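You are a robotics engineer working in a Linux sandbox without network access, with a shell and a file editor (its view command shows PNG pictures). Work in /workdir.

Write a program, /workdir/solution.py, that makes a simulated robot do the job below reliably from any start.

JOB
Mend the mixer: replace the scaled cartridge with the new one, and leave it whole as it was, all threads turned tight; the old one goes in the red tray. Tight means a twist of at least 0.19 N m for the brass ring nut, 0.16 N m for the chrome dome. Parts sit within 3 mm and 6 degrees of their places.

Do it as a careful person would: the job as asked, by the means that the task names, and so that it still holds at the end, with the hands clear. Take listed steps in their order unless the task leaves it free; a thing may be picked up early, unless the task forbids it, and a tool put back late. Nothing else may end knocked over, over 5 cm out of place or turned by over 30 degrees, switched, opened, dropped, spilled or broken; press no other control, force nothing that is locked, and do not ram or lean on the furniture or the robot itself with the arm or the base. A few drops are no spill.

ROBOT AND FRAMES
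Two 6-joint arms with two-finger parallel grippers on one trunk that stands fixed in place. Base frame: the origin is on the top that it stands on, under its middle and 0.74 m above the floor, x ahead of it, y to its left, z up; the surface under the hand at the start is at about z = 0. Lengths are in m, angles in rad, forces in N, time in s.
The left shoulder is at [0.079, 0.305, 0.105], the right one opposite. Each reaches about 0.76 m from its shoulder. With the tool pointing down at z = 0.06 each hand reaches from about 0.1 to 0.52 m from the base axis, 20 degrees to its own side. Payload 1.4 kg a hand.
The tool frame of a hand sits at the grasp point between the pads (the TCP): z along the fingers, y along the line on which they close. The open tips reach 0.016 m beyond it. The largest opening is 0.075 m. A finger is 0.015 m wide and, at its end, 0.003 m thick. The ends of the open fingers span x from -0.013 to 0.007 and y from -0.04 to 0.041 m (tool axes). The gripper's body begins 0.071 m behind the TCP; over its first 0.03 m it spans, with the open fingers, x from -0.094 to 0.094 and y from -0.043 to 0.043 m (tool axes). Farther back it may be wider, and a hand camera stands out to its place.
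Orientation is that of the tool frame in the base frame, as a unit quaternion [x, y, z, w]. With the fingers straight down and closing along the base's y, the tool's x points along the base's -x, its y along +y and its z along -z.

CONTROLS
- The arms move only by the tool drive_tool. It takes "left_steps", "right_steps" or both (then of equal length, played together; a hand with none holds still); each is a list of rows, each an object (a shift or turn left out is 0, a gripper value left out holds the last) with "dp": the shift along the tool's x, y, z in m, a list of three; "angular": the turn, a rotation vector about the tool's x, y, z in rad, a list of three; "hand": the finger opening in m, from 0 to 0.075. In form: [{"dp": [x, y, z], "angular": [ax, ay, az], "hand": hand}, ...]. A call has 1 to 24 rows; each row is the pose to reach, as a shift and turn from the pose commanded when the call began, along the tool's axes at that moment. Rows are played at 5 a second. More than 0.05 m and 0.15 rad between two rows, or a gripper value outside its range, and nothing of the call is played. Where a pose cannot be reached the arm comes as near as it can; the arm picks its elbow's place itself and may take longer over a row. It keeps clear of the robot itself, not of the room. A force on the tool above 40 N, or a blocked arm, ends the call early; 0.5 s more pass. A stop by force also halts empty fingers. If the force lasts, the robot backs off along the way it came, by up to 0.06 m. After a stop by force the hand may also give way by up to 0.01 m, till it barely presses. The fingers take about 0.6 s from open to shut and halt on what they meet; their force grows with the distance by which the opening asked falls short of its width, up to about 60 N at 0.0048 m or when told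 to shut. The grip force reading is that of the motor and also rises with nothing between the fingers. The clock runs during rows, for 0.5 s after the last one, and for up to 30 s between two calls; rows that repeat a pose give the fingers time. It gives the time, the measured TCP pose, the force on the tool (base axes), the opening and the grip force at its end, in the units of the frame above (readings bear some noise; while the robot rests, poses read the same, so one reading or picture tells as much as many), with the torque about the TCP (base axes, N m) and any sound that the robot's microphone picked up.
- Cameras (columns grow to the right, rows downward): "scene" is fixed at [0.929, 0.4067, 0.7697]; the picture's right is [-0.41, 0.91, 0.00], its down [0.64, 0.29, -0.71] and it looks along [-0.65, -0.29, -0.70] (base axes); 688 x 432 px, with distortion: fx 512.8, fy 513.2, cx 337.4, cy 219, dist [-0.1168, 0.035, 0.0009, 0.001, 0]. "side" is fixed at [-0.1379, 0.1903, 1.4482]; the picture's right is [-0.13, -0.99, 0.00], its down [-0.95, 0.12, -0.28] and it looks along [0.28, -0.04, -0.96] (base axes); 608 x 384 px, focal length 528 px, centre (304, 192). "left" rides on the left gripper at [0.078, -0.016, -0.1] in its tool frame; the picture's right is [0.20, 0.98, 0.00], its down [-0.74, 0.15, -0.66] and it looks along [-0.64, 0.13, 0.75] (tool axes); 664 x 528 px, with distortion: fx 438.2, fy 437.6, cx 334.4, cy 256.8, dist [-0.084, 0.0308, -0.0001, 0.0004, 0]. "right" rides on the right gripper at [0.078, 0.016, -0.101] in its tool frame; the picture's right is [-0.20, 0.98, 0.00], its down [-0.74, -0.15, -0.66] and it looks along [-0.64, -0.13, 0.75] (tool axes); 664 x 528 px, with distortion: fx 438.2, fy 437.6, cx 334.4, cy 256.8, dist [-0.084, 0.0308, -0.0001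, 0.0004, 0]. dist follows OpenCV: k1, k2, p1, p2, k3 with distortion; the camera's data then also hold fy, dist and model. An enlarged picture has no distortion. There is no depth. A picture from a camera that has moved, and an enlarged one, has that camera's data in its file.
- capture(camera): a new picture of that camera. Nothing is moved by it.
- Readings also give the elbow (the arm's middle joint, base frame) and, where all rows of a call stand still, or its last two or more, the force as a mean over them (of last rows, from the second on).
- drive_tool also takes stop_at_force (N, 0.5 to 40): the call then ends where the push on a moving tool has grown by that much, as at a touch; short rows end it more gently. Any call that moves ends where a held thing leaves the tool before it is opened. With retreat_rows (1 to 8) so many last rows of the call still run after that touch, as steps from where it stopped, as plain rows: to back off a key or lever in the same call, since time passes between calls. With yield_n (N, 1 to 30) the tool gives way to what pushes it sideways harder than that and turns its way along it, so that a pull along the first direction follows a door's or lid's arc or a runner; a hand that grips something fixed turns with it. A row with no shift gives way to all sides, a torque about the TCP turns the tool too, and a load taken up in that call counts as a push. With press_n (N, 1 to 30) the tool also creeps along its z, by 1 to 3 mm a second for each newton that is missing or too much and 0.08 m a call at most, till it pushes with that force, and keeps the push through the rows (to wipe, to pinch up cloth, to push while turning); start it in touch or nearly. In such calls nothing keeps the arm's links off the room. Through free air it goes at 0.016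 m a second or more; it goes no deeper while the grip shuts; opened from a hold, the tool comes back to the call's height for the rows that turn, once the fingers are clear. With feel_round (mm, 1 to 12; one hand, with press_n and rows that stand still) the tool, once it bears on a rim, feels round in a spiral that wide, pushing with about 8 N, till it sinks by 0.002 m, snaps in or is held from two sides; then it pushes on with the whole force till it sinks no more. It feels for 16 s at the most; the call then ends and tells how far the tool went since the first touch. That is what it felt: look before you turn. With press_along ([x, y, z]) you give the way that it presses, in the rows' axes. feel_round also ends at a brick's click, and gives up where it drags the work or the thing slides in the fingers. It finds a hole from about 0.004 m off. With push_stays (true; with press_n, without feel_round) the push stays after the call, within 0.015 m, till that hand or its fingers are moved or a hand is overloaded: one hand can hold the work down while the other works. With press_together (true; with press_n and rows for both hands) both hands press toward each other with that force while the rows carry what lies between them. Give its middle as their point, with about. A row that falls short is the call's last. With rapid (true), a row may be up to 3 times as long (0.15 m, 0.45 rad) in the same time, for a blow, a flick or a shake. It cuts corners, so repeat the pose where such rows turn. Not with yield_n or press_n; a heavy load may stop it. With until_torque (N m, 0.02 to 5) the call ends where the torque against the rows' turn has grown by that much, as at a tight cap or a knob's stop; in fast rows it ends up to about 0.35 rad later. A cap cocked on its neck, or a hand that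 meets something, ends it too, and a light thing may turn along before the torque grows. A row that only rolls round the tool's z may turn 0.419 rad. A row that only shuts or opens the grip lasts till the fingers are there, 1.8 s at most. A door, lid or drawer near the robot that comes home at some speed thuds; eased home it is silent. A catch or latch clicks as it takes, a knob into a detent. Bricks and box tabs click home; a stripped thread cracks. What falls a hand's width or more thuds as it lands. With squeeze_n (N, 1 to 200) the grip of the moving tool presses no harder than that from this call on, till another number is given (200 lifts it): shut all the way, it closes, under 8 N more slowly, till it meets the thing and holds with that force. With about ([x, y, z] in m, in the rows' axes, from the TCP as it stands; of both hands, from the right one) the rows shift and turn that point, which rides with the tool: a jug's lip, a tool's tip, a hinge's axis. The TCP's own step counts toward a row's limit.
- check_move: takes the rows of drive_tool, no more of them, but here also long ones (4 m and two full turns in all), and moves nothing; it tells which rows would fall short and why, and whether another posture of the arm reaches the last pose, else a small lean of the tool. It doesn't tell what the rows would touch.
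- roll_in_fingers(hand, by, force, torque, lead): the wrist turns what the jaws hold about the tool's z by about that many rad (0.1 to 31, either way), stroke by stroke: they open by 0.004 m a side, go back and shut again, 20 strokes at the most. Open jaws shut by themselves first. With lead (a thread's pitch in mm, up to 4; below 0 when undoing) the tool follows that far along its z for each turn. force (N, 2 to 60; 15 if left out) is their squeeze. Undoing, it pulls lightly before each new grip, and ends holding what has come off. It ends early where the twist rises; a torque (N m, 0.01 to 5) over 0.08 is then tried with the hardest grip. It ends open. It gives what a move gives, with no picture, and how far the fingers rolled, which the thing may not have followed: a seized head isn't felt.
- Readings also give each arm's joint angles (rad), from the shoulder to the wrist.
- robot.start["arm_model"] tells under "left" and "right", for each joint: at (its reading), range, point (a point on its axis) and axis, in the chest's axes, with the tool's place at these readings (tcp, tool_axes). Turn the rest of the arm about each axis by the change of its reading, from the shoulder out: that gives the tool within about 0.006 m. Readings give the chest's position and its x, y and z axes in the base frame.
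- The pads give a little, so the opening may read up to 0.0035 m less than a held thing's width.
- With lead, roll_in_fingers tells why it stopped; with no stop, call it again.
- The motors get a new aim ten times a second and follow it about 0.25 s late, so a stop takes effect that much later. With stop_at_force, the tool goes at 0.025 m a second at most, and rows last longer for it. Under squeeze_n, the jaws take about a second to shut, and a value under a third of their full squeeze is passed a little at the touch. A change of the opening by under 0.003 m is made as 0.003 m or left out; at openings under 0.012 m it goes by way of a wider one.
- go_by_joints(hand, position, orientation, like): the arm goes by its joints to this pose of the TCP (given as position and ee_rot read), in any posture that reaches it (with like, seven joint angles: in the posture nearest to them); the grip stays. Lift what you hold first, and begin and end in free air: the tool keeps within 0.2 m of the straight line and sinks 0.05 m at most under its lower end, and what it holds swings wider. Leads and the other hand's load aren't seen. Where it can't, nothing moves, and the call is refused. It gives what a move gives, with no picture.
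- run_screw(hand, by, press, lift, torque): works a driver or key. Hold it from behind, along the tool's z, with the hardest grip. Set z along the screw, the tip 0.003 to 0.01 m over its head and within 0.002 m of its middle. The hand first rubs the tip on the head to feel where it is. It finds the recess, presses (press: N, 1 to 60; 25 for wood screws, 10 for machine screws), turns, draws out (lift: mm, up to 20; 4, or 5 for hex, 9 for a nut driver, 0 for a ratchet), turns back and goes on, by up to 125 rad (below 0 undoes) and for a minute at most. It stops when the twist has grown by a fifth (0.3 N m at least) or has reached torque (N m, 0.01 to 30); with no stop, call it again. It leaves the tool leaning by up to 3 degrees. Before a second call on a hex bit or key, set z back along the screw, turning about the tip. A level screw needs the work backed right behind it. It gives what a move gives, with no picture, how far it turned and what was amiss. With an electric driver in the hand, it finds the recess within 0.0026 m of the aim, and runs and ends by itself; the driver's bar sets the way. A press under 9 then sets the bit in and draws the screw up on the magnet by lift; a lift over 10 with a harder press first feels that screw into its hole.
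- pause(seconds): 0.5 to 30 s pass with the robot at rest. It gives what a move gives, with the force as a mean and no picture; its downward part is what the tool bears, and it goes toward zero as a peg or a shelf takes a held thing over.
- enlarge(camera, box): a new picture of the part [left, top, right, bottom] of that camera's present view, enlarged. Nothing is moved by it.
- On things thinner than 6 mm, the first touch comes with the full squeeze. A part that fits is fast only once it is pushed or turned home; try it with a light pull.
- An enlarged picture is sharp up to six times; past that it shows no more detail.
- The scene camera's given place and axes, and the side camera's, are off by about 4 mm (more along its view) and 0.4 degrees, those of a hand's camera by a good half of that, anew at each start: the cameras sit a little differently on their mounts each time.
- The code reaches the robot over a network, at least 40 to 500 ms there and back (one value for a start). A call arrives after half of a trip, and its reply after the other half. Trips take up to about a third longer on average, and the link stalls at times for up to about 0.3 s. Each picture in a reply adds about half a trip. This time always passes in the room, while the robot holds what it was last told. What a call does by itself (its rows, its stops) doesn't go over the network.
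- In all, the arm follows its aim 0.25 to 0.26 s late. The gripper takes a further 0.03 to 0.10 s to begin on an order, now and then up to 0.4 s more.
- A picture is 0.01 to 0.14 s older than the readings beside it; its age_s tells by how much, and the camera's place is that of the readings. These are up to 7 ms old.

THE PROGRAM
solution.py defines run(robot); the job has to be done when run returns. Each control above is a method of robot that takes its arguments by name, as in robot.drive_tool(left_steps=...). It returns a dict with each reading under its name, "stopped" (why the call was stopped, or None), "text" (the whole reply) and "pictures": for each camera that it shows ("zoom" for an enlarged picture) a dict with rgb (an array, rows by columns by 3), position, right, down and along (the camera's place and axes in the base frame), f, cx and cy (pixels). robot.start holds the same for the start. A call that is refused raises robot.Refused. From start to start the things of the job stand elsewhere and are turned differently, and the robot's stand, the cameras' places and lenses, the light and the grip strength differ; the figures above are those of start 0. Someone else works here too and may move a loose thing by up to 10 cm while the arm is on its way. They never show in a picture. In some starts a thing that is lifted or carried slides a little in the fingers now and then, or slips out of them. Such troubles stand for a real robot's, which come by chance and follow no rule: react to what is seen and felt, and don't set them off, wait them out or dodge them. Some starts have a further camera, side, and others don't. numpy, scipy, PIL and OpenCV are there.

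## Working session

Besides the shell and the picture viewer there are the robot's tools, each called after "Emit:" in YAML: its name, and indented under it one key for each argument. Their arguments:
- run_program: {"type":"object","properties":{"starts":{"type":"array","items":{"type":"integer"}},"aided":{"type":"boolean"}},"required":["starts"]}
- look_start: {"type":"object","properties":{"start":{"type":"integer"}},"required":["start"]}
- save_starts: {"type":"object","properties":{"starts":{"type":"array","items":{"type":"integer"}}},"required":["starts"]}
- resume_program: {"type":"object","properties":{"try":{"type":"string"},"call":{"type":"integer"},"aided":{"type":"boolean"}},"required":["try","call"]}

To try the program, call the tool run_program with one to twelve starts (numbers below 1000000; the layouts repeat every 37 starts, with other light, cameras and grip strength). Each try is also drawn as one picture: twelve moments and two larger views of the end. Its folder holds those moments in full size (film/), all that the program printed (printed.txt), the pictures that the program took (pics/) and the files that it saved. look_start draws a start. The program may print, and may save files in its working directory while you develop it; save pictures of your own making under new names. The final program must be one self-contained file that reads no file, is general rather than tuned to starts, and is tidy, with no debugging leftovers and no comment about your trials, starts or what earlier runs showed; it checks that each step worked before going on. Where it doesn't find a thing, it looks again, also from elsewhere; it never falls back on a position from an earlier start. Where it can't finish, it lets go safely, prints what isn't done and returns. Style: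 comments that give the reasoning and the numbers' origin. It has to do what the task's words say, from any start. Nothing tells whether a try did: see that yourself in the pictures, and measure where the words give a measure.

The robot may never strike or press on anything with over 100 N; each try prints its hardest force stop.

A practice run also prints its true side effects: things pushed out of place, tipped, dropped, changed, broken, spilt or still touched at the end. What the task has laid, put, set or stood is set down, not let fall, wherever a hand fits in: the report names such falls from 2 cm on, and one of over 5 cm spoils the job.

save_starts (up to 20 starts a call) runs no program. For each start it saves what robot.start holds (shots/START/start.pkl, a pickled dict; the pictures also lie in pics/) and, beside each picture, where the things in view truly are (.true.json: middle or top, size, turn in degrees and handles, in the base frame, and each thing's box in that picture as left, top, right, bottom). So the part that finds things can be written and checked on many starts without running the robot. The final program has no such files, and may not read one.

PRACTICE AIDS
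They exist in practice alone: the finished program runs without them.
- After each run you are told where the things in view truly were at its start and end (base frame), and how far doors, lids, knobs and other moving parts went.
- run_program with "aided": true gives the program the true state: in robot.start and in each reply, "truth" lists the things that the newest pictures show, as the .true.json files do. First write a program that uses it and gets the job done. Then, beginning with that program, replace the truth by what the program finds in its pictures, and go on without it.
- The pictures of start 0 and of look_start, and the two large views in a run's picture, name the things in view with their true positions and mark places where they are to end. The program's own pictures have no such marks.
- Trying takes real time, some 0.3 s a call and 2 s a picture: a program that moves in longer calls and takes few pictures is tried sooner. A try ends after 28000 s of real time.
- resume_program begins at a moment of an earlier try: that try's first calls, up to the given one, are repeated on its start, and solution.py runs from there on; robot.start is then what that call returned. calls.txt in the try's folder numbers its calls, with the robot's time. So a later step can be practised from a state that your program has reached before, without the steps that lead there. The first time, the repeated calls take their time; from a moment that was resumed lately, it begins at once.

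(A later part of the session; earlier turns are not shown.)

```bash
cd /workdir; cat src/p6_job.py
```

```text
# ---------------------------------------------------------------------------- the job

HOVER = 0.05            # how far above a grip the hand stops to look
LEAD = 1.5 * MM         # pitch of both threads
STROKE = 1.6            # a stroke turns the hand this far to each side of the arm's bearing
# Heights of a part's bottom, in mm: where it can first catch on the mixer as it comes down,
# and where it comes to rest; for the nut and the dome that is on the start of the thread.
CATCHES = {'cartridge': 118.0, 'nut': 133.5, 'dome': 130.0, 'lever': 149.5}
RESTS = {'cartridge': 76.5, 'nut': 117.5, 'dome': 120.0, 'lever': 136.0}
TURNS = {'nut': 3.0, 'dome': 1.5}
TIGHT = {'nut': 0.19, 'dome': 0.16}


def hold(point, yaw, lean):
    """The tool pose that has the pads on a point."""
    tool = pointing_down(point, yaw, lean)
    return tool.shifted(-tool.R @ PAD)


def upright_hold(part, yaw, lean):
    """The hold on an upright part that takes the finger tips as low as they may go."""
    tips = (TIP - PAD[2]) * math.cos(lean) + 6.5 * MM * abs(math.sin(lean))
    return hold(part.pose((part.tips + tips) * UP), yaw, lean)


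def best_of(options, merit):
    """The best option, by a merit of up to 1; the longer the search, the less will do."""
    best = 0.0, None
    for tried, option in enumerate(options):
        best = max(best, (merit(option), option), key=lambda entry: entry[0])
        if best[0] >= max(0.95 - tried / 200, 0.01):
            break
    return best[1]


class Job(Bench):
    """Takes the mixer apart and puts it together again."""

    def __init__(self, arm):
        super().__init__(arm)
        self.done = []

    # ------------------------------------------------------------------------ getting about

    def aloft(self, tool):
        """A pose above this one, not too near the arm's foot, from which the hand can swing."""
        outward = max(0.0, 0.18 - gap(tool.p, self.foot))
        tool = tool.shifted(outward * heading(self.arm.bearing(tool.p)))
        for _ in range(3):
            tool = self.arm.leaned(tool.raised(max(0.0, self.ceiling() - self.lowest(tool))))
        return tool

    def rise(self):
        arm = self.arm
        if self.lowest(arm.pose) < self.ceiling() - 5 * MM:
            if gap(arm.pose.p, self.foot) < 0.18 and self.lowest(arm.pose) < HOVER:
                arm.move(arm.pose.raised(HOVER))
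            arm.move(self.aloft(arm.pose))

    def travel(self, tool):
        """Up, across and down again to a pose in free air."""
        self.rise()
        q = self.arm.joints_for(self.aloft(tool))
        if q is None:
            raise Mishap('a place is out of reach')
        self.arm.swing(q)
        self.arm.move(tool)

    def leeway(self, tool, opening, obstacles):
        """How well a pose suits the arm: 1 with room to spare all round, 0 or less if not at all."""
        q = self.arm.joints_for(tool)
        if q is None or self.arm.kin.room(q).min() < self.arm.SPARE - 0.01:
            return -1.0
        hand = Thing('hand', hand_shape(round(opening / MM), True), tool)
        points = tool(hand.shape.probes)
        bulk = points[hand.shape.probes[:, 2] < -45 * MM]
        clearance = min((bulk[:, 2] - self.level(bulk)).min(), self.arm.clearance(q, points),
                        *[hand.distance(thing) for thing in obstacles])
        # Nothing is known of what stands behind the board, so the hand rather keeps out of there.
        across = self.board.pose.R[:, 1] * np.sign((self.board.pose.p - self.foot) @ self.board.pose.R[:, 1])
        beyond = ((points - self.board.pose.p) @ across).max() - BOARD_SIZE[1] / 2
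        return min(1.0, clearance / (12 * MM), np.delete(self.arm.kin.room(q), self.arm.PITCH).min() / 0.25,
                   np.interp(beyond, [0.02, 0.1], [1, 0.1]))

    def access(self, tool, opening, part):
        """The least leeway on the way down to a hold on a part."""
        obstacles = self.things(part, *[self.mixer, *self.mounted] * (part in self.mounted))
        leeway = self.leeway(tool, opening, obstacles)
        if leeway <= 0:
            return leeway
        hover = self.arm.leaned(tool.raised(HOVER))
        way = [self.arm.leaned(hover.toward(self.aloft(hover), share)) for share in (0, 0.33, 0.66, 1)]
        return min(leeway, *[self.leeway(pose, opening, obstacles) for pose in way])

    # ------------------------------------------------------------------------ choosing grips

    def holds(self, part):
        """The ways to grip a part where it is, the better ones first."""
        bearing = self.arm.bearing(part.pose.p)
        if not part.upright:
            # Slanting from the stem's end, the same grip on the neck can stand the cartridge up.
            yaw = math.atan2(-part.pose.R[1, 2], -part.pose.R[0, 2])
            return [hold(part.pose(49 * MM * UP), yaw + side, lean)
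                    for lean in (0.7, 0.2, 0, 0.4, -0.2, -0.4) for side in (0, math.pi)]
        sides = {'lever': [0, math.pi], 'cartridge': np.arange(4) * math.pi / 2}.get(part.kind, CIRCLE)
        yaws = sorted(part.pose.yaw + np.array(sides), key=lambda yaw: abs(wrap(yaw - bearing)))
        return [upright_hold(part, yaw, lean) for lean in (0.35, 0.5, 0.2, 0, -0.2) for yaw in yaws]

    def home(self, part, grip):
        """Where a part so gripped would sit in the mixer; a round one is turned to suit the arm."""
        seat = self.seat(part)
        if part.round:
            yaw = (seat @ grip @ pointing_down((0, 0, 0), 0).inv()).yaw
            seat = seat.turned((self.arm.bearing(seat.p) - yaw) * UP)
        return seat

    def entry(self, part, grip):
        """The tool pose that holds a part upright, just above all that is on the mixer."""
        seat = self.home(part, grip)
        top = max(thing.heights[1] for thing in [self.mixer, *self.mounted] if thing is not part)
        return seat.raised(top + 6 * MM - seat.p[2]) @ grip

    def suits_mixer(self, part, grip):
        """Whether a part can be fitted, or taken off, with this grip."""
        down = (grip @ Pose()).R[2, 2] < -0.8
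        return down and min(self.arm.room(self.entry(part, grip)), self.arm.room(self.home(part, grip) @ grip)) > self.arm.SPARE

    def useful_holds(self, part):
        """The holds that get a part into the mixer, or stand it up, without another change of grip."""
        if not part.upright:
            return self.holds(part)[:1]
        return [tool for tool in self.holds(part) if self.suits_mixer(part, part.pose.inv() @ tool)]

    def opening(self, part):
        return min(OPEN, part.width + 26 * MM) if part.upright else 50 * MM

    def spots(self):
        """Places on the board, those near the mixer and at an easy reach first."""
        reach = np.array(BOARD_SIZE) / 2 - 40 * MM
        cells = self.board.pose(grid(np.linspace(-1, 1, 19) * reach[0], np.linspace(-1, 1, 7) * reach[1], [BOARD_TOP]))
        return sorted(cells, key=lambda cell: gap(cell, self.mixer.pose.p) + 2 * abs(gap(cell, self.foot) - 0.25))

    def parking(self, avoid):
        """A free pose on the board for the held part, from which it can be taken on with ease."""
        part = self.held
        pose = self.arm.pose @ self.grip.inv()
        can_stand = self.grip.R[2, 2] < -0.6
        attitude = part.resting()[0 if can_stand else -1]
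        if not can_stand:
            # A lying cartridge is round: it keeps its roll, so the fingers go on closing level.
            sideways = self.grip.R[:, 1] * [1, 1, 0]
            rolls = [attitude @ standing((0, 0, 0), side - math.atan2(sideways[1], sideways[0])) for side in (math.pi / 2, -math.pi / 2)]
            attitude = min(rolls, key=lambda roll: (roll @ self.grip).R[2, 2])
        others = self.things()

        def merit(pose):
            there = copy.copy(part)
            there.pose = pose
            room = min(there.distance(thing) for thing in others) / (45 * MM)
            if room < 0.4 or (now := self.access(pose @ self.grip, self.opening(there), part)) <= 0:
                return 0.0
            later = self.useful_holds(there)[:1]
            return min(room, now, max(0.05, *[self.access(tool, self.opening(there), part) for tool in later], 0))

        def options():
            for spot in self.spots():
                if all(gap(spot, other) > 0.06 for other in avoid) and min(
                        thing.shape.distance(thing.pose.inv()(spot[None] + 10 * MM * UP)) for thing in others) > 45 * MM:
                    poses = [standing(spot, yaw) @ attitude for yaw in CIRCLE]
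                    yield from sorted(poses, key=lambda pose: -self.arm.room(pose @ self.grip))[:14]
        pose = best_of(options(), merit)
        if pose is None:
            raise GiveUp(f'there is no free place for the {part.name}')
        return pose

    # ------------------------------------------------------------------------ picking and placing

    def close_on(self, part, width, squeeze=200):
        """Shut the fingers; the pads give a little, so the opening may read a little low."""
        if not -4 * MM < self.arm.fingers(0, squeeze) - width < 4 * MM:
            raise Mishap(f'the fingers missed the {part.name}')
        self.held_width = self.arm.width

    def take(self, part):
        self.held, self.grip = part, part.pose.inv() @ self.arm.pose
        if part in self.mounted:
            self.mounted.remove(part)

    def holding(self):
        return self.held is not None and self.arm.width > self.held_width - 5 * MM

    def let_go(self):
        part, arm = self.held, self.arm
        part.pose = arm.pose @ self.grip.inv()
        arm.ease()
        self.held = None
        arm.fingers(self.opening(part))

    def look_at_held(self):
        view = self.arm.look()
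        if not self.holding() or not self.measure_held(view):
            raise Mishap(f'the {self.held.name} is not in the fingers as it should be')
        return view

    def pick(self, part, tool):
        """Grip a resting part and lift it; False if it is no longer where it was."""
        arm, grip = self.arm, part.pose.inv() @ tool
        self.rise()
        arm.fingers(self.opening(part))
        self.travel(tool.raised(HOVER))
        if not self.measure(part, arm.look()):
            return False
        tool = part.pose @ grip
        arm.move(tool.raised(25 * MM))
        arm.settle(tool, 1 * MM)
        self.close_on(part, part.width if part.upright else 24 * MM)
        self.take(part)
        arm.move(arm.pose.raised(HOVER), step=0.015)
        return True

    def set_down(self, pose):
        """Lower the held part from its hover till it bears on the surface, and let go."""
        self.arm.move((pose @ self.grip).raised(8 * MM), step=0.015)
        self.arm.press((pose @ self.grip).raised(-2 * MM), 3 * MM)
        part = self.held
        self.let_go()
        part.pose = pose
        self.arm.move(self.arm.pose.raised(HOVER), step=0.015)

    def park(self):
        """Set the held part down on a free place on the board."""
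        taken = []
        for _ in range(4):
            pose = self.parking(taken)
            self.travel((pose @ self.grip).raised(HOVER))
            spot = pose(self.held.shape.corners[:, 2].max() / 2 * UP) * [1, 1, 0] + BOARD_TOP * UP
            if self.is_clear(self.look_at_held(), spot, 'green', 25 * MM):
                return self.set_down(pose)
            taken.append(spot)
        raise GiveUp('the board is too crowded')

    def read_key(self, part):
        """Look at an upright cartridge from several sides, till it is plain where its rib is."""
        arm, views = self.arm, []
        self.rise()
        arm.fingers(OPEN)
        bearing = arm.bearing(part.pose.p)
        for yaw in bearing + np.array([-0.8, 0.8, 1.6, -1.6, 0]):
            tool = arm.leaned(pointing_down(part.pose.p + 0.02 * heading(yaw) + 0.115 * UP, yaw))
            if self.access(tool, OPEN, part) > 0:
                self.travel(tool)
                views.append(arm.look(part.pose(45 * MM * UP), 40 * MM))
                if not self.measure(part, views[-1]):
                    return False
                if self.measure_key(part, views) > 0.15 and len(views) > 1:
                    break
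        part.keyed = True
        return True

    def fetch(self, part):
        """Get a part into the hand with a grip that suits the mixer, setting it down between grips."""
        for _ in range(8):
            if part.pose is None:
                self.rise()
                self.find(part, self.board.pose.p)
            there = part.keyed or not part.upright or self.read_key(part)
            if there:
                def merit(tool):
                    return self.access(tool, self.opening(part), part)
                tool = best_of(self.useful_holds(part), merit) or best_of(self.holds(part), merit)
                if tool is None:
                    raise GiveUp(f'the {part.name} lies where the hand cannot get at it')
                there = self.pick(part, tool)
            if not there:
                self.rise()
                self.find(part, part.middle)
            elif part.keyed and self.suits_mixer(part, self.grip):
                return
            else:
                self.park()
        raise GiveUp(f'the {part.name} cannot be got into the hand the right way')

    # ------------------------------------------------------------------------ threads

    def round_axis(self, part, bottom, yaw):
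        """The upright hold on a threaded part whose bottom is at this height on the mixer."""
        height = bottom + part.tips + TIP
        return pointing_down(self.mixer.pose.p + height * UP, self.arm.bearing(self.mixer.pose.p) + yaw)

    def stroke(self, part, bottom, start, end, **options):
        """Turn the hand about the mixer's axis, following the thread; returns the yaw reached."""
        def path(share):
            turned = share * (end - start)
            return self.round_axis(part, bottom + LEAD * turned / (2 * math.pi), start + turned)
        self.arm.follow(path, (0.04, 0.135), **options)
        return self.hand_yaw()

    def hand_yaw(self):
        x = self.arm.pose.R[:, 0]
        return wrap(math.atan2(-x[1], -x[0]) - self.arm.bearing(self.mixer.pose.p))

    def regrip(self, part, bottom, yaw):
        """Open the fingers and swing them back round the part."""
        arm = self.arm
        if arm.width < part.width + 10 * MM:
            arm.fingers(part.width + 16 * MM)
        start = self.hand_yaw()
        arm.arrived(arm.follow(lambda share: self.round_axis(part, bottom, start + share * (yaw - start)),
                               (0.04, 0.38), rest=2, rapid=True))
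        if arm.pose.offset(self.round_axis(part, bottom, yaw))[0] > 1.5 * MM:
            arm.settle(self.round_axis(part, bottom, yaw), 1.5 * MM)

    def comes_free(self):
        """Pull lightly: 6 mm of pull moves a free part that far, one still on its thread 1 mm."""
        arm = self.arm
        before, start = arm.pose.p[2], arm.goal
        arm.push(start.raised(6 * MM))
        if arm.pose.p[2] - before > 3 * MM:
            return True
        arm.push(start, rest=1)
        return False

    def unscrew(self, part):
        arm, seat = self.arm, SEATS[part.kind] * MM
        arm.move(self.round_axis(part, seat + 0.03, self.hand_yaw()))
        arm.move(self.round_axis(part, seat, self.hand_yaw()), step=0.01)
        turned = 0.0
        while turned < TURNS[part.kind] + 3:
            bottom = min(seat + turned * LEAD, RESTS[part.kind] * MM)
            self.regrip(part, bottom, -STROKE)
            self.close_on(part, part.width, 40 if turned else 200)
            reached = self.stroke(part, bottom + 0.5 * MM, -STROKE, STROKE)
            turned += max(reached + STROKE, 0.5) / (2 * math.pi)
            part.pose = self.mixer.pose.raised(RESTS[part.kind] * MM)
            grip = part.pose.inv() @ arm.pose
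            if turned > TURNS[part.kind] and self.comes_free():
                arm.fingers(0)
                self.take(part)
                self.grip = grip
                return
        raise Mishap(f'the {part.name} does not come off its thread')

    def twist(self, part, bottom):
        """Turn on in small steps with the hardest grip; returns the most twist that was felt.

        The wrist's own friction is in the reading, so it is first read with open fingers.
        """
        arm, yaw, most = self.arm, 0.5, 0.0
        self.regrip(part, bottom, yaw + 0.3)
        self.stroke(part, bottom, yaw + 0.3, yaw, rest=2)
        idle = arm.torque[2]
        self.close_on(part, part.width)
        for _ in range(20):
            yaw -= 0.035
            arm.push(self.round_axis(part, bottom - 0.5 * MM, yaw), rest=1)
            most = max(most, arm.torque[2] - idle)
            if most > TIGHT[part.kind] + 0.17:
                break
        arm.ease()
        return most

    def screw_on(self, part):
        """Run a part that rests on its thread's start down, and tighten it."""
        arm, seat, turned = self.arm, SEATS[part.kind] * MM, 0.0
        arm.move(self.round_axis(part, RESTS[part.kind] * MM, self.hand_yaw()), step=0.005)
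        while turned < TURNS[part.kind] + 3:
            bottom = max(RESTS[part.kind] * MM - turned * LEAD, seat)
            self.regrip(part, bottom, STROKE)
            self.close_on(part, part.width, 40)
            reached = self.stroke(part, bottom - 1 * MM, STROKE, -STROKE, until_torque=0.22)
            turned += max(STROKE - reached, 0.5) / (2 * math.pi)
            if arm.stopped and self.twist(part, bottom) > TIGHT[part.kind] + 0.08:
                arm.fingers(part.width + 16 * MM)
                return turned
        raise Mishap(f'the {part.name} does not get tight')

    # ------------------------------------------------------------------------ taking apart

    def look_at_mixer(self, tool):
        """Measure the mixer from a pose near this one; find it anew if someone has moved it."""
        for _ in range(3):
            target = self.mixer.pose
            self.travel(self.vantage(tool))
            view = self.look_at_held() if self.held else self.arm.look()
            if self.measure_mixer(view):
                return view
            self.rise()
            self.find_mixer(self.look_over(self.mixer.pose.p, 0.18, 4))
            tool = self.mixer.pose @ target.inv() @ tool
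        raise GiveUp('the mixer is not to be seen clearly')

    def vantage(self, tool):
        """A pose above and a little beside this one, from which the most of the mixer's top shows."""
        view = View(self.arm.robot.start['pictures'][self.arm.side], self.arm)
        top = assembly(self.mounted[-1].kind) if self.mounted else Shape(lathe((23, 110), (23, 118)))
        pose = self.mounted[-1].pose if self.mounted else self.mixer.pose

        def shown(candidate):
            view.tool = candidate
            return len(expected_edges(view, top, pose, self.load(candidate), 3)[0])
        shifts = [reach * heading(yaw) for reach in (0.015, 0.035) for yaw in CIRCLE[::3]]
        return max((self.aloft(tool.shifted(shift)) for shift in shifts), key=shown)

    def pull_off(self, part, grip):
        """Grip a push-fitted part and draw it straight up."""
        arm = self.arm
        tool = part.pose @ grip
        arm.move(tool.raised(0.03))
        arm.settle(tool, 1 * MM)
        self.close_on(part, part.width)
        grip = part.pose.inv() @ arm.pose
        arm.arrived(arm.push(arm.goal.raised(self.entry(part, grip).p[2] - arm.goal.p[2]), 4 * MM))
        self.take(part)
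        self.grip = grip

    def take_off(self, part):
        """Get a part off the mixer and into the hand."""
        arm = self.arm
        tool = best_of(self.useful_holds(part), lambda tool: self.access(tool, self.opening(part), part))
        if tool is None:
            raise GiveUp(f'the hand cannot get at the {part.name}')
        grip = part.pose.inv() @ tool
        self.rise()
        arm.fingers(self.opening(part))
        self.look_at_mixer(tool)
        arm.move(self.aloft(part.pose @ grip))
        if part.round:
            self.unscrew(part)
            arm.move(arm.pose.raised(self.entry(part, self.grip).p[2] - arm.pose.p[2]), step=0.008)
        else:
            self.pull_off(part, grip)
        if not self.holding():
            raise Mishap(f'the {part.name} stayed behind')

    def discard(self):
        """Stand the held cartridge in the middle of the tray."""
        part = self.held
        for seed in range(3):
            poses = [standing(self.tray.pose.p + TRAY_FLOOR * UP, yaw) for yaw in CIRCLE]
            poses.sort(key=lambda pose: -self.arm.room(pose @ self.grip))
            pose = best_of(poses, lambda pose: self.access(pose @ self.grip, self.opening(part), part))
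            if pose is None:
                raise GiveUp('the tray is out of reach')
            self.travel((pose @ self.grip).raised(HOVER))
            if self.is_clear(self.look_at_held(), pose.p, 'red', 28 * MM):
                return self.set_down(pose)
            self.rise()
            self.find_tray(self.look_over(self.tray.pose.p, 0.16, 3, seed))
        raise GiveUp('the tray is not to be seen clearly')

    def remove(self, part):
        if part in self.mounted:
            self.take_off(part)
        if part is self.old:
            if not self.held:
                self.fetch(part)
            self.discard()
        elif self.held:
            self.park()

    # ------------------------------------------------------------------------ putting together

    def slide_on(self, part):
        """Lower the held part onto the mixer, as far as it goes with a light push."""
        arm = self.arm
        self.look_at_mixer(self.entry(part, self.grip))
        seat = self.home(part, self.grip)
        arm.move(self.entry(part, self.grip).raised(4 * MM), step=0.015)
        arm.settle(self.entry(part, self.grip), 1 * MM)
        deep = 97.0 if part.kind == 'cartridge' else RESTS[part.kind]
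        for x, y, yaw in [(0, 0, 0), (0, 0, 0.05), (0, 0, -0.05), (2, 0, 0), (-2, 0, 0), (0, 2, 0), (0, -2, 0)]:
            tool = seat.turned(yaw * UP).shifted([x * MM, y * MM, 0]) @ self.grip
            arm.settle(tool.raised((CATCHES[part.kind] + 4 - SEATS[part.kind]) * MM))
            short = arm.press(arm.goal.raised((deep - CATCHES[part.kind] - 6) * MM), 6 * MM)
            if short < 7.5 * MM:
                return
            arm.ease()
        raise Mishap(f'the {part.name} does not go on')

    def thumb_down(self):
        """Press on the lever's cap with the shut finger tips, till it snaps home."""
        arm = self.arm
        arm.move(arm.pose.raised(35 * MM), step=0.015)
        arm.fingers(0)
        cap = self.seat(self.lever)(27.5 * MM * UP)
        tool = arm.leaned(pointing_down(cap + 0.025 * UP, self.arm.bearing(cap), 0.3))
        tool = tool.shifted(cap - tool([3 * MM, 0, TIP]))
        arm.settle(tool.raised(5 * MM))
        arm.press(arm.goal.raised(-22 * MM), 14 * MM, 2 * MM)
        arm.ease()

    def fit(self, part):
        arm = self.arm
        if self.held is not part:
            self.fetch(part)
        self.slide_on(part)
        if not part.round and 'snap' not in arm.heard:
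            home = self.home(part, self.grip) @ self.grip
            arm.press(arm.goal.raised(home.p[2] - arm.goal.p[2] - 13 * MM), 10 * MM, 2 * MM if part is self.lever else 3 * MM)
        self.let_go()
        self.mounted.append(part)
        part.pose = self.seat(part)
        if part.round:
            self.screw_on(part)
        if part is self.lever and 'snap' not in arm.heard:
            self.thumb_down()
        arm.move(arm.pose.raised(0.03), step=0.01)
        if part is self.lever:
            self.look_at_mixer(arm.pose)

    def recover(self, part):
        """Get the hand clear after a mishap, and find the part again if it has lost it."""
        arm = self.arm
        where, lost = arm.pose.p, self.held is not None and not self.holding()
        if lost:
            self.held, part.pose = None, None
        if self.held is None:
            arm.ease()
            arm.fingers(OPEN if lost else min(OPEN, arm.width + 25 * MM))
        self.rise()
        if lost:
            self.find(part, where)

    def persist(self, step, part):
        for _ in range(4):
            try:
                return step(part)
            except Mishap as mishap:
                print(f'Trying again: {mishap}.')
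                self.recover(part)
        raise GiveUp(f'the {part.name} gave trouble time and again')

    def mend(self):
        arm = self.arm
        if self.board is None:
            arm.move(arm.pose.raised(15 * MM))
            arm.move(arm.pose.raised(0.25 - arm.pose.p[2]))
            self.survey()
        steps = [(self.remove, part) for part in (self.lever, self.dome, self.nut, self.old)]
        steps += [(self.fit, part) for part in (self.new, self.nut, self.dome, self.lever)]
        for step, part in steps[len(self.done):]:
            self.persist(step, part)
            self.done.append(part.name)


def run(robot):
    Job(Arm(robot, 'left')).mend()
```

```bash
cd /workdir; cat src/p2_views.py src/p4_parts.py src/p5_bench.py
```

```text
# ---------------------------------------------------------------------------- where to look from

def postures(arm, toward, count, seed):
    """Random postures (as joint readings) with the hand over the table in a given direction."""
    rng = np.random.default_rng(seed)
    kin = arm.kin
    middle = np.array([kin.home[0] + arm.bearing(kin.tool.p) - toward, 0.0, 1.7, 1.25, math.pi / 2, 0.0])
    spread = np.array([0.7, 0.7, 0.6, 0.25, 0.7, 1.95])
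    return [q for q in middle + spread * rng.uniform(-1, 1, (count, 6)) if kin.room(q).min() > arm.SPARE]


def foresee(arm, joints, points, allowed, margin=25):
    """The postures whose tool pose is allowed, and which of the points each would show."""
    view = View(arm.robot.start['pictures'][arm.side], arm)
    kept, shown = [], []
    for q in joints:
        view.tool = arm.pose_at(q)
        if allowed(view.tool):
            steep = unit(view.camera.p - points)[:, 2] > 0.55
            kept.append(q)
            shown.append(view.sees(points, margin, 3 * MM) & steep)
    return np.array(kept).reshape(-1, 6), np.array(shown).reshape(-1, len(points))


def covering(joints, shown, count):
    """A few postures that between them show as many of the points as they can."""
    worth, chosen = np.ones(shown.shape[1]), []
    for _ in range(min(count, len(joints))):
        best = np.argmax(shown @ worth)
        chosen.append(joints[best])
        worth[shown[best]] *= 0.2
    return chosen


def spread_out(joints, count):
    """Postures as unlike each other as possible; the roll counts less, for it varies most."""
    scaled = joints * [1, 1, 1, 2, 1, 0.4]
    apart, chosen = np.linalg.norm(scaled - scaled.mean(0), axis=1), []
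    for _ in range(min(count, len(joints))):
        best = np.argmax(apart)
        distance = np.linalg.norm(scaled - scaled[best], axis=1)
        apart = np.minimum(apart, distance) if chosen else distance
        chosen.append(joints[best])
    return chosen


def tour(start, joints):
    """The postures in an order that makes for short moves."""
    left, order = list(joints), []
    while left:
        start = left.pop(int(np.argmin([np.linalg.norm(q - start) for q in left])))
        order.append(start)
    return order


# ---------------------------------------------------------------------------- the parts

# Outlines in mm as measured in the hand camera's pictures.  Each part's origin is at the bottom
# of its axis; the spout and the lever's handle point along +x, the cartridge's rib along +y.
CARTRIDGE_BODY = [lathe((16.3, 0), (17.5, 1.2), (17.5, 35.5)), lathe((12, 35.5), (12, 54.5), (10.8, 57))]
STEM = box((-4.5, 4.5), (-4.5, 4.5), (57, 73))
RIB = box((-2, 2), (16.5, 19.5), (4, 35))
HANDLE = np.concatenate([np.r_[box((x,), (-11, 11), (under, top - 2)), box((x,), (-9.5, 9.5), (top,))]
                         for x, under, top in ((15, 14, 24.4), (78, 25, 31.9), (94, 28, 32.5))])
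SOLIDS = {
    'mixer': [box((-80, 80), (-60, 60), (10, 22.7)), lathe((27.4, 22.7), (27.4, 27.8)),
              lathe((23, 27.8), (23, 118)),
              np.r_[box((15,), (-14.4, 14.4), (42, 67.6)), box((114.4,), (-14.4, 14.4), (75, 86.6))]],
    'cartridge': [*CARTRIDGE_BODY, STEM],
    'nut': [lathe((19.5, 0), (19.5, 6)), lathe((18, 6), (18, 18))],
    'dome': [lathe((23, 0), (23, 12.5), (13.8, 16.5))],
    'lever': [lathe((21, 0), (22.4, 2), (22.5, 20), (21.2, 22.2), (16.4, 24.5), (5, 26.4)), HANDLE],
}
RINGS = {'mixer': [lathe((20, 118))], 'cartridge': [], 'nut': [lathe((12.5, 18))],
         'dome': [lathe((13.8, 16.5))],
         'lever': [lathe((2, 26.5), sides=16) + [0, y, 0] for y in (-3.2, 3.2)]}
# Height of each part's bottom above the table when it is home in the mixer.
SEATS = {'mixer': 0.0, 'cartridge': 76.5, 'nut': 112.0, 'dome': 118.0, 'lever': 136.0}
TRAY_SIZE, TRAY_FLOOR, TRAY_RIM = (0.13, 0.10), 14 * MM, 35 * MM

KEYED_CARTRIDGE = Shape(*CARTRIDGE_BODY, STEM, RIB)
ROUND_CARTRIDGE = Shape(*CARTRIDGE_BODY, lathe((5.3, 57), (5.3, 73), sides=24))
TRAY = Shape(*[box((s * 62, s * 65), (-50, 50), (10, 35)) for s in (-1, 1)],
             *[box((-65, 65), (s * 47, s * 50), (10, 35)) for s in (-1, 1)])


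@lru_cache(maxsize=None)
def assembly(*kinds):
    """The shape of some parts as they sit together; the first of them gives the origin."""
    def placed(table):
        return [points + (SEATS[kind] - SEATS[kinds[0]]) * UP for kind in kinds for points in table[kind]]
    return Shape(*placed(SOLIDS), rings=placed(RINGS))


class Thing:
    """A shape at a place."""

    def __init__(self, name, shape, pose=None):
        self.name, self.shape, self.pose = name, shape, pose

    def hides(self, eye, points, grown=0.0):
        local = self.pose.inv()
        return self.shape.hides(local(eye), local(points), grown)

    def distance(self, other):
        """Clearance to another thing, or 0.05 m if it is at least that."""
        relative = self.pose.inv() @ other.pose
        return min(self.shape.distance(relative(other.shape.probes)),
                   other.shape.distance(relative.inv()(self.shape.probes)))

    @property
    def heights(self):
        z = self.pose(self.shape.corners)[:, 2]
        return z.min(), z.max()


# ---------------------------------------------------------------------------- measuring parts

def expected_edges(view, shape, pose, others, spacing):
    """Points about `spacing` pixels apart on the edges that the shape would show there."""
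    eye = view.camera.p
    points, vectors = shape.outline(pose.inv()(eye))
    points, vectors = pose(points), vectors @ pose.R.T
    lengths = np.linalg.norm(view.project(points + vectors / 2) - view.project(points - vectors / 2), axis=1)
    reached = np.cumsum(lengths * view.framed(view.project(points)))
    marks = np.arange(spacing / 2, reached.max(initial=0), spacing)
    piece = np.searchsorted(reached, marks)
    vectors = vectors[piece]
    points = points[piece] + vectors * (0.5 - (reached[piece] - marks) / lengths[piece])[:, None]
    shown = view.sees(points, 5, 0.5 * MM)
    for other in others:
        shown &= ~other.hides(eye, points, -0.3 * MM)
    return points[shown], vectors[shown]


def agreement(view, field, points, tangents, shifts):
    """For each shift of the points: how many lie on edges that run their way (less those across)."""
    normals = view.across(points, tangents)[1]
    way = np.c_[normals[:, 0] ** 2 - normals[:, 1] ** 2, 2 * normals[:, 0] * normals[:, 1]]
    pixels = view.project(points + shifts[:, None])
    return ((view.sample(field, pixels) * way).sum(2) * view.framed(pixels)).sum(1)


def scan(views, shape, poses, shifts, step, others=()):
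    """Try every pose with every shift; for each pose its score and best shift, best first."""
    scores, counts = np.zeros((len(poses), len(shifts))), np.zeros(len(poses))
    for view in views:
        per_m = view.focal[0] / np.linalg.norm(poses[0].p - view.camera.p)
        field = cv2.GaussianBlur(view.grain, (0, 0), max(0.4 * step * per_m, 0.5))
        for i, pose in enumerate(poses):
            points, tangents = expected_edges(view, shape, pose, others, 3 * MM * per_m)
            scores[i] += agreement(view, field, points, tangents, shifts)
            counts[i] += len(points)
    scores /= counts[:, None] + 10
    return sorted(((row.max(), pose.shifted(shifts[row.argmax()])) for row, pose in zip(scores, poses)),
                  key=lambda entry: -entry[0])


def level_shifts(reach, step):
    steps = np.arange(-round(reach / step), round(reach / step) + 1) * step
    return grid(steps, steps, [0.0])


def level_freedom(shift, rise, yaw):
    """The ways in which a resting thing's pose is unsure, as `refine` takes them."""
    return np.diag([shift, shift, rise, 0.003, 0.003, yaw])


def refine(views, shape, pose, freedom, others=(), reaches=(2.5 * MM, 1.5 * MM, 0.8 * MM, 0.8 * MM)):
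    """Pull a pose onto the nearest edges in the pictures (Gauss-Newton, robustly weighted).

    Each row of `freedom` is one way in which it may move: a shift and turn of one standard
    deviation.  Returns the pose, and the share of its edges that the pictures bear out.
    """
    moved = np.zeros(len(freedom))
    for reach in reaches:
        rows, misses, scales, tried = [], [], [], 0
        for view in views:
            per_m = view.focal[0] / np.linalg.norm(pose.p - view.camera.p)
            points, tangents = expected_edges(view, shape, pose, others, max(3, 0.8 * MM * per_m))
            pixels, normals = view.across(points, tangents)
            span = max(2, round(reach * per_m))
            steps, rises = view.profiles(view.tones, pixels, normals, span)
            rises = np.linalg.norm(rises, axis=2)
            offsets, heights = best_peaks(steps, rises, np.sqrt(rises) * np.exp(-(steps / span) ** 2))
            found = heights > 0.025
            slopes = view.slopes(points, normals)
            rows.append(np.c_[slopes, np.cross(points - pose.p, slopes)][found] @ freedom.T)
            misses.append(offsets[found])
            scales.append(np.full(found.sum(), max(0.6, span / 5)))
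            tried += len(points)
        rows, misses, scales = map(np.concatenate, (rows, misses, scales))
        step = np.zeros(len(freedom))
        for widen in (3, 2, 1, 1):
            weighted = rows.T * robust_weights(misses - rows @ step, widen * scales) / 4
            step = np.linalg.solve(weighted @ rows + np.eye(len(step)), weighted @ misses - moved)
        twist, moved = step @ freedom, moved + step
        pose = pose.turned(twist[3:]).shifted(twist[:3])
    return pose, np.sum(np.abs(misses - rows @ step) < 1.5 * scales) / (tried + 20)


# ---------------------------------------------------------------------------- the bench

PAD = np.array([0.0, 0.0, 8 * MM])      # the point between the pads that is put on a part's axis
CIRCLE = np.radians(np.arange(0, 360, 15))


class Part(Thing):
    """A part of the mixer: its width where it is gripped, and how low the finger tips may go."""

    def __init__(self, name, kind, width, tips, colour=None):
        super().__init__(name, ROUND_CARTRIDGE if kind == 'cartridge' else assembly(kind))
        self.kind, self.width, self.tips, self.colour = kind, width * MM, tips * MM, colour
        self.round = kind in ('dome', 'nut')
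        self.keyed = True       # whether its turn about its own axis is known

    @property
    def upright(self):
        return self.pose.tilt < 0.4

    @property
    def middle(self):
        return self.pose(self.shape.corners[:, 2].max() / 2 * UP)

    def resting(self):
        """The ways it can rest on a level surface, with its middle over the origin."""
        ways = [standing((0, 0, 0), yaw) for yaw in (CIRCLE if self.kind == 'lever' else [0])]
        if self.kind == 'cartridge':
            lying = Pose((-36.5 * MM, 0, 17.5 * MM), turn([0, math.pi / 2, 0]))
            ways += [standing((0, 0, 0), yaw) @ lying for yaw in CIRCLE]
        return ways


class Bench:
    """Finds the things on the table, and keeps track of them."""

    def __init__(self, arm):
        self.arm = arm
        self.foot = arm.kin.points[0] * [1, 1, 0]
        self.mixer, self.tray = Thing('mixer', assembly('mixer')), Thing('red tray', TRAY)
        self.lever = Part('lever', 'lever', 44.5, 4.5)
        self.dome = Part('chrome dome', 'dome', 46, 3.5)
        self.nut = Part('ring nut', 'nut', 35.8, 8.5, 'brass')
        self.old = Part('scaled cartridge', 'cartridge', 9, 58.5)
        self.new = Part('new cartridge', 'cartridge', 9, 58.5, 'blue')
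        self.mounted = [self.old, self.nut, self.dome, self.lever]
        self.held, self.grip = None, None       # the grip is the tool's pose in the part's frame
        self.board = None

    def things(self, *but):
        """All that is known to stand about."""
        every = self.mixer, self.tray, self.lever, self.dome, self.nut, self.old, self.new
        return [thing for thing in every if thing.pose and thing is not self.held and thing not in but]

    def load(self, tool):
        """The held part, as a list of none or one thing, when the tool has this pose."""
        return [Thing('load', self.held.shape, tool @ self.grip.inv())] if self.held else []

    def lowest(self, tool):
        hand = Thing('hand', hand_shape(round(self.arm.width / MM), True), tool)
        return min(thing.heights[0] for thing in [hand, *self.load(tool)])

    def ceiling(self):
        """The height above which the hand is clear; until the mixer is found, a generous one."""
        return max(thing.heights[1] for thing in self.things()) + 15 * MM if self.mixer.pose else 0.22

    def level(self, points):
        """Height of the surface under each point."""
        def within(thing, size):
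            return (np.abs(thing.pose.inv()(points)[:, :2]) < np.array(size) / 2).all(1)
        return np.select([within(self.mixer, PLATE_SIZE), within(self.tray, TRAY_SIZE), self.board.covers(points)],
                         [PLATE_TOP, TRAY_FLOOR, BOARD_TOP], 0.0)

    def seat(self, part):
        return self.mixer.pose.raised(SEATS[part.kind] * MM)

    # ------------------------------------------------------------------------ looking about

    def look_over(self, middle, reach, count, seed=0):
        """Pictures that between them cover a patch of the table.  The hand must be aloft.

        It stays within 0.3 m of its foot, for tall things may stand behind the board.
        """
        arm, floor = self.arm, self.ceiling() + 10 * MM
        cells = middle * [1, 1, 0] + level_shifts(reach, reach / 7)
        cells = cells[[gap(c, middle) < reach and gap(c, self.foot) > 0.07 and c[0] > self.foot[0] for c in cells]]
        spread = math.atan2(reach, gap(middle, self.foot))
        choice = sum((postures(arm, arm.bearing(middle) + a * spread, 900, seed) for a in (-1, 0, 1)), [])
        choice, shown = foresee(arm, choice, cells, lambda tool: 0.14 < gap(tool.p, self.foot) < 0.3
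                                and floor < self.lowest(tool) < floor + 0.03 + reach / 2)
        return [self.look_from(q) for q in tour(arm.q, covering(choice, shown, count))]

    def look_from(self, q):
        self.arm.swing(q)
        return self.arm.look()

    def survey(self):
        """Calibrate the camera and the arm, and find the board, the mixer and the tray."""
        arm, views = self.arm, []
        middle = self.foot + 0.24 * heading(0)
        for seed in range(3):
            views += self.look_over(middle, 0.3 + 0.05 * seed, 4, seed)
            fit_mount(arm, views)
            pose, score = (plan := Plan(views, middle, 0.6, BOARD_TOP)).rectangle(
                1.1 * plan.share('green') - 0.1, BOARD_SIZE)
            if score > 0.45:
                break
        else:
            raise GiveUp('the green board is not to be seen')
        self.board = Landmark(BOARD_SIZE, BOARD_TOP, True, pose)
        calibrate(arm, views, [self.board], (150, 150, 80, 40, 20, 8))
        plate = self.find_plate(views)
        marks = plate(np.r_[box((-0.08, 0.08), (-0.06, 0.06), (PLATE_TOP,)), [0.163 * UP]])
        choice, shown = foresee(arm, postures(arm, arm.bearing(plate.p), 7000, 0), marks, lambda tool: (
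            0.215 < tool.p[2] < 0.3 and 0.14 < gap(tool.p, self.foot) < gap(plate.p, self.foot) + 0.03), 12)
        views += [self.look_from(q) for q in tour(arm.q, spread_out(choice[shown.sum(1) >= 4], 12))]
        calibrate(arm, views, [self.board], (100, 50, 20, 8))
        self.find_mixer(views)
        plate = Landmark(PLATE_SIZE, PLATE_TOP, False, standing(self.mixer.pose.p * [1, 1, 0], self.mixer.pose.yaw))
        # What stands on the plate hides some of its edges, and the plate some of the board's.
        bulk = Shape(*SOLIDS['mixer'][1:], box((-78, 78), (-58, 58), (10, 16)))
        others = [Thing('bulk', bulk, plate.pose), *self.mounted]
        if calibrate(arm, views, [self.board, plate], (14, 8, 4, 3, 2.5), others) < 0.5:
            raise GiveUp('the arm cannot be calibrated: the pictures do not agree')
        self.move_mixer(plate.pose)
        self.find_tray(views)
        self.search(self.new, views, middle, 0.35)

    def find_plate(self, views):
        """The mixer's base plate shows as a gap in the board's green."""
        plan = Plan(views, self.board.pose.p, 0.35, BOARD_TOP)
        bare = np.clip(1 - 3 * plan.share('green') - 3 * plan.share('red'), -1, 1)
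        pose, score = plan.rectangle(bare * self.board.covers(plan.cells, -5 * MM), PLATE_SIZE)
        if score < 0.3:
            raise GiveUp('the mixer is not to be seen on the board')
        return pose

    def stack(self):
        """The mixer with all that is on it, as one shape."""
        return assembly('mixer', *[part.kind for part in self.mounted])

    def find_mixer(self, views):
        """The plate gives the mixer's place, and the spout which way it faces."""
        plate = self.find_plate(views)
        poses = [plate.turned(yaw * UP) for yaw in np.radians([-3, 0, 3, 177, 180, 183])]
        pose = scan(views[-6:], self.stack(), poses, level_shifts(18 * MM, 3 * MM), 3 * MM)[0][1]
        self.move_mixer(refine(views[-6:], self.stack(), pose, level_freedom(5 * MM, 1 * MM, 0.05))[0])

    def move_mixer(self, pose):
        """Take the mixer to stand upright, with its rim where this pose has it."""
        rim = SEATS['dome'] * MM * UP
        self.mixer.pose = standing(pose(rim) - rim, pose.yaw)
        for part in self.mounted:
            part.pose = self.seat(part)

    def find_tray(self, views):
        for seed in range(3):
            plan = Plan(views, self.board.pose.p, 0.5, TRAY_RIM)
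            self.tray.pose, score = plan.rectangle(2 * plan.share('red') - 1, TRAY_SIZE)
            if score > 0.75:
                return
            seen = score > 0.2
            views = self.look_over(self.tray.pose.p if seen else self.board.pose.p, 0.12 if seen else 0.4, 4, seed)
        raise GiveUp('the red tray is not to be seen')

    def search(self, part, views, middle, reach):
        """Search the pictures for a part that rests somewhere about there; True if it is found."""
        plan = Plan(views, middle, reach, 20 * MM)
        likely = plan.share(part.colour) > 0.5 if part.colour else plan.share('green') < 0.4
        cells = plan.cells[likely & plan.seen.any(0)]
        cells = np.concatenate([cells + [x, y, 0] for x in (0, 2 * MM) for y in (0, 2 * MM)])
        cells[:, 2] = self.level(cells)
        tiles, others, found = np.round(cells[:, :2] / 0.06), self.things(part), []
        for tile in np.unique(tiles, axis=0):
            inside = cells[(tiles == tile).all(1)]
            centre = inside.mean(0)
            near = sorted((view for view in views if view.sees(centre[None] + 20 * MM * UP, 20)[0]),
                          key=lambda view: np.linalg.norm(view.camera.p - centre))[:3]
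            poses = [pose.shifted(centre) for pose in part.resting()]
            found += [(*entry, near) for entry in scan(near, part.shape, poses, inside - centre, 2 * MM, others)[:2]]
        best = 0.0, None
        for _, pose, near in sorted(found, key=lambda entry: -entry[0])[:4]:
            pose, share = refine(near, part.shape, pose, level_freedom(4 * MM, 1 * MM, 0.15), others)
            best = max(best, (share, pose), key=lambda entry: entry[0])
        if best[0] > 0.3:
            part.pose, part.keyed = best[1], part.kind != 'cartridge'
        return best[0] > 0.3

    def find(self, part, near):
        """Look for a part round a place, then farther and farther afield."""
        for seed, (middle, reach) in enumerate([(near, 0.13), (near, 0.2), (self.board.pose.p, 0.38)]):
            if self.search(part, self.look_over(middle, reach, 3 + seed, seed), middle, reach):
                return
        raise GiveUp(f'the {part.name} is not to be found')

    # ------------------------------------------------------------------------ looking closely

    def measure(self, part, view):
        """Update a resting part's pose from a close picture; False if it is not there."""
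        others = self.things(part)
        turns = [0] if part.round or (part.kind == 'cartridge' and part.upright) else [-0.12, -0.06, 0, 0.06, 0.12]
        poses = [part.pose.turned(yaw * UP, part.middle) for yaw in turns]
        pose = scan([view], part.shape, poses, level_shifts(9 * MM, 1.5 * MM), 1.5 * MM, others)[0][1]
        pose, share = refine([view], part.shape, pose, level_freedom(3 * MM, 0.7 * MM, 0.06 * (len(turns) > 1)), others)
        if share > 0.3:
            part.pose = pose
        return share > 0.3

    def measure_mixer(self, view):
        """Update the mixer's pose, as seen from near where the hand is to work; False if it is gone."""
        others = self.load(view.tool) + self.things(self.mixer, *self.mounted)
        pose = standing(self.mixer.pose.p * [1, 1, 0], self.mixer.pose.yaw)
        pose = scan([view], self.stack(), [pose], level_shifts(6 * MM, 1.5 * MM), 1.5 * MM, others)[0][1]
        pose, share = refine([view], self.stack(), pose, level_freedom(3 * MM, 1 * MM, 0.01), others)
        if share > 0.3:
            self.move_mixer(pose)
        return share > 0.3

    def measure_held(self, view):
        """Update the grip.  Between flat pads a part can only slide in their plane, or spin."""
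        shape, guess = self.held.shape, view.tool @ self.grip.inv()
        (x, y, z), pad, still = view.tool.R.T, view.tool(PAD), np.zeros(3)
        freedom = np.array([2 * MM * np.r_[x, still], 0.4 * MM * np.r_[y, still], 1.5 * MM * np.r_[z, still],
                            0.03 * np.r_[np.cross(y, guess.p - pad), y],
                            0.03 * (self.held is self.lever) * np.r_[still, guess.R[:, 2]]])
        pose, share = refine([view], shape, guess, freedom)
        poses = [guess.turned(pitch * y, pad) for pitch in np.arange(-0.48, 0.5, 0.06)]
        shifts = level_shifts(12 * MM, 1.5 * MM) @ np.array([x, z, y])
        slid, slid_share = refine([view], shape, scan([view], shape, poses, shifts, 1.5 * MM)[0][1], 2 * freedom)
        self.grip = (slid if slid_share > share + 0.06 else pose).inv() @ view.tool
        return max(share, slid_share) > 0.3

    def measure_key(self, part, views):
        """Find an upright cartridge's turn: the square stem gives it up to a quarter, the rib the rest."""
        others, spot = self.things(part), level_shifts(1 * MM, 0.5 * MM)
        stem, rib = Shape(STEM), Shape(RIB)
        poses = [standing(part.pose.p, yaw) for yaw in np.radians(np.arange(0, 90, 3))]
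        pose = scan(views, stem, poses, level_shifts(2 * MM, 0.5 * MM), 0.5 * MM, others)[0][1]
        others = others + [Thing('body', ROUND_CARTRIDGE, part.pose)]
        poses = [standing(part.pose.p, pose.yaw + k * math.pi / 2) for k in range(4)]
        (best, pose), (second, _) = scan(views, rib, poses, spot, 0.5 * MM, others)[:2]
        part.pose = standing(part.pose.p, pose.yaw)
        return best - second

    def is_clear(self, view, spot, colour, reach):
        """Whether the picture shows nothing but that colour round a spot, as far as it shows it."""
        cells = spot + level_shifts(reach, reach / 5)
        shown = view.sees(cells, 3, 4 * MM)
        for thing in self.load(view.tool) + self.things(self.tray):
            shown &= ~thing.hides(view.camera.p, cells, 5 * MM)
        return view.sample(view.colours[colour], view.project(cells[shown])).sum() >= 0.9 * shown.sum()
```

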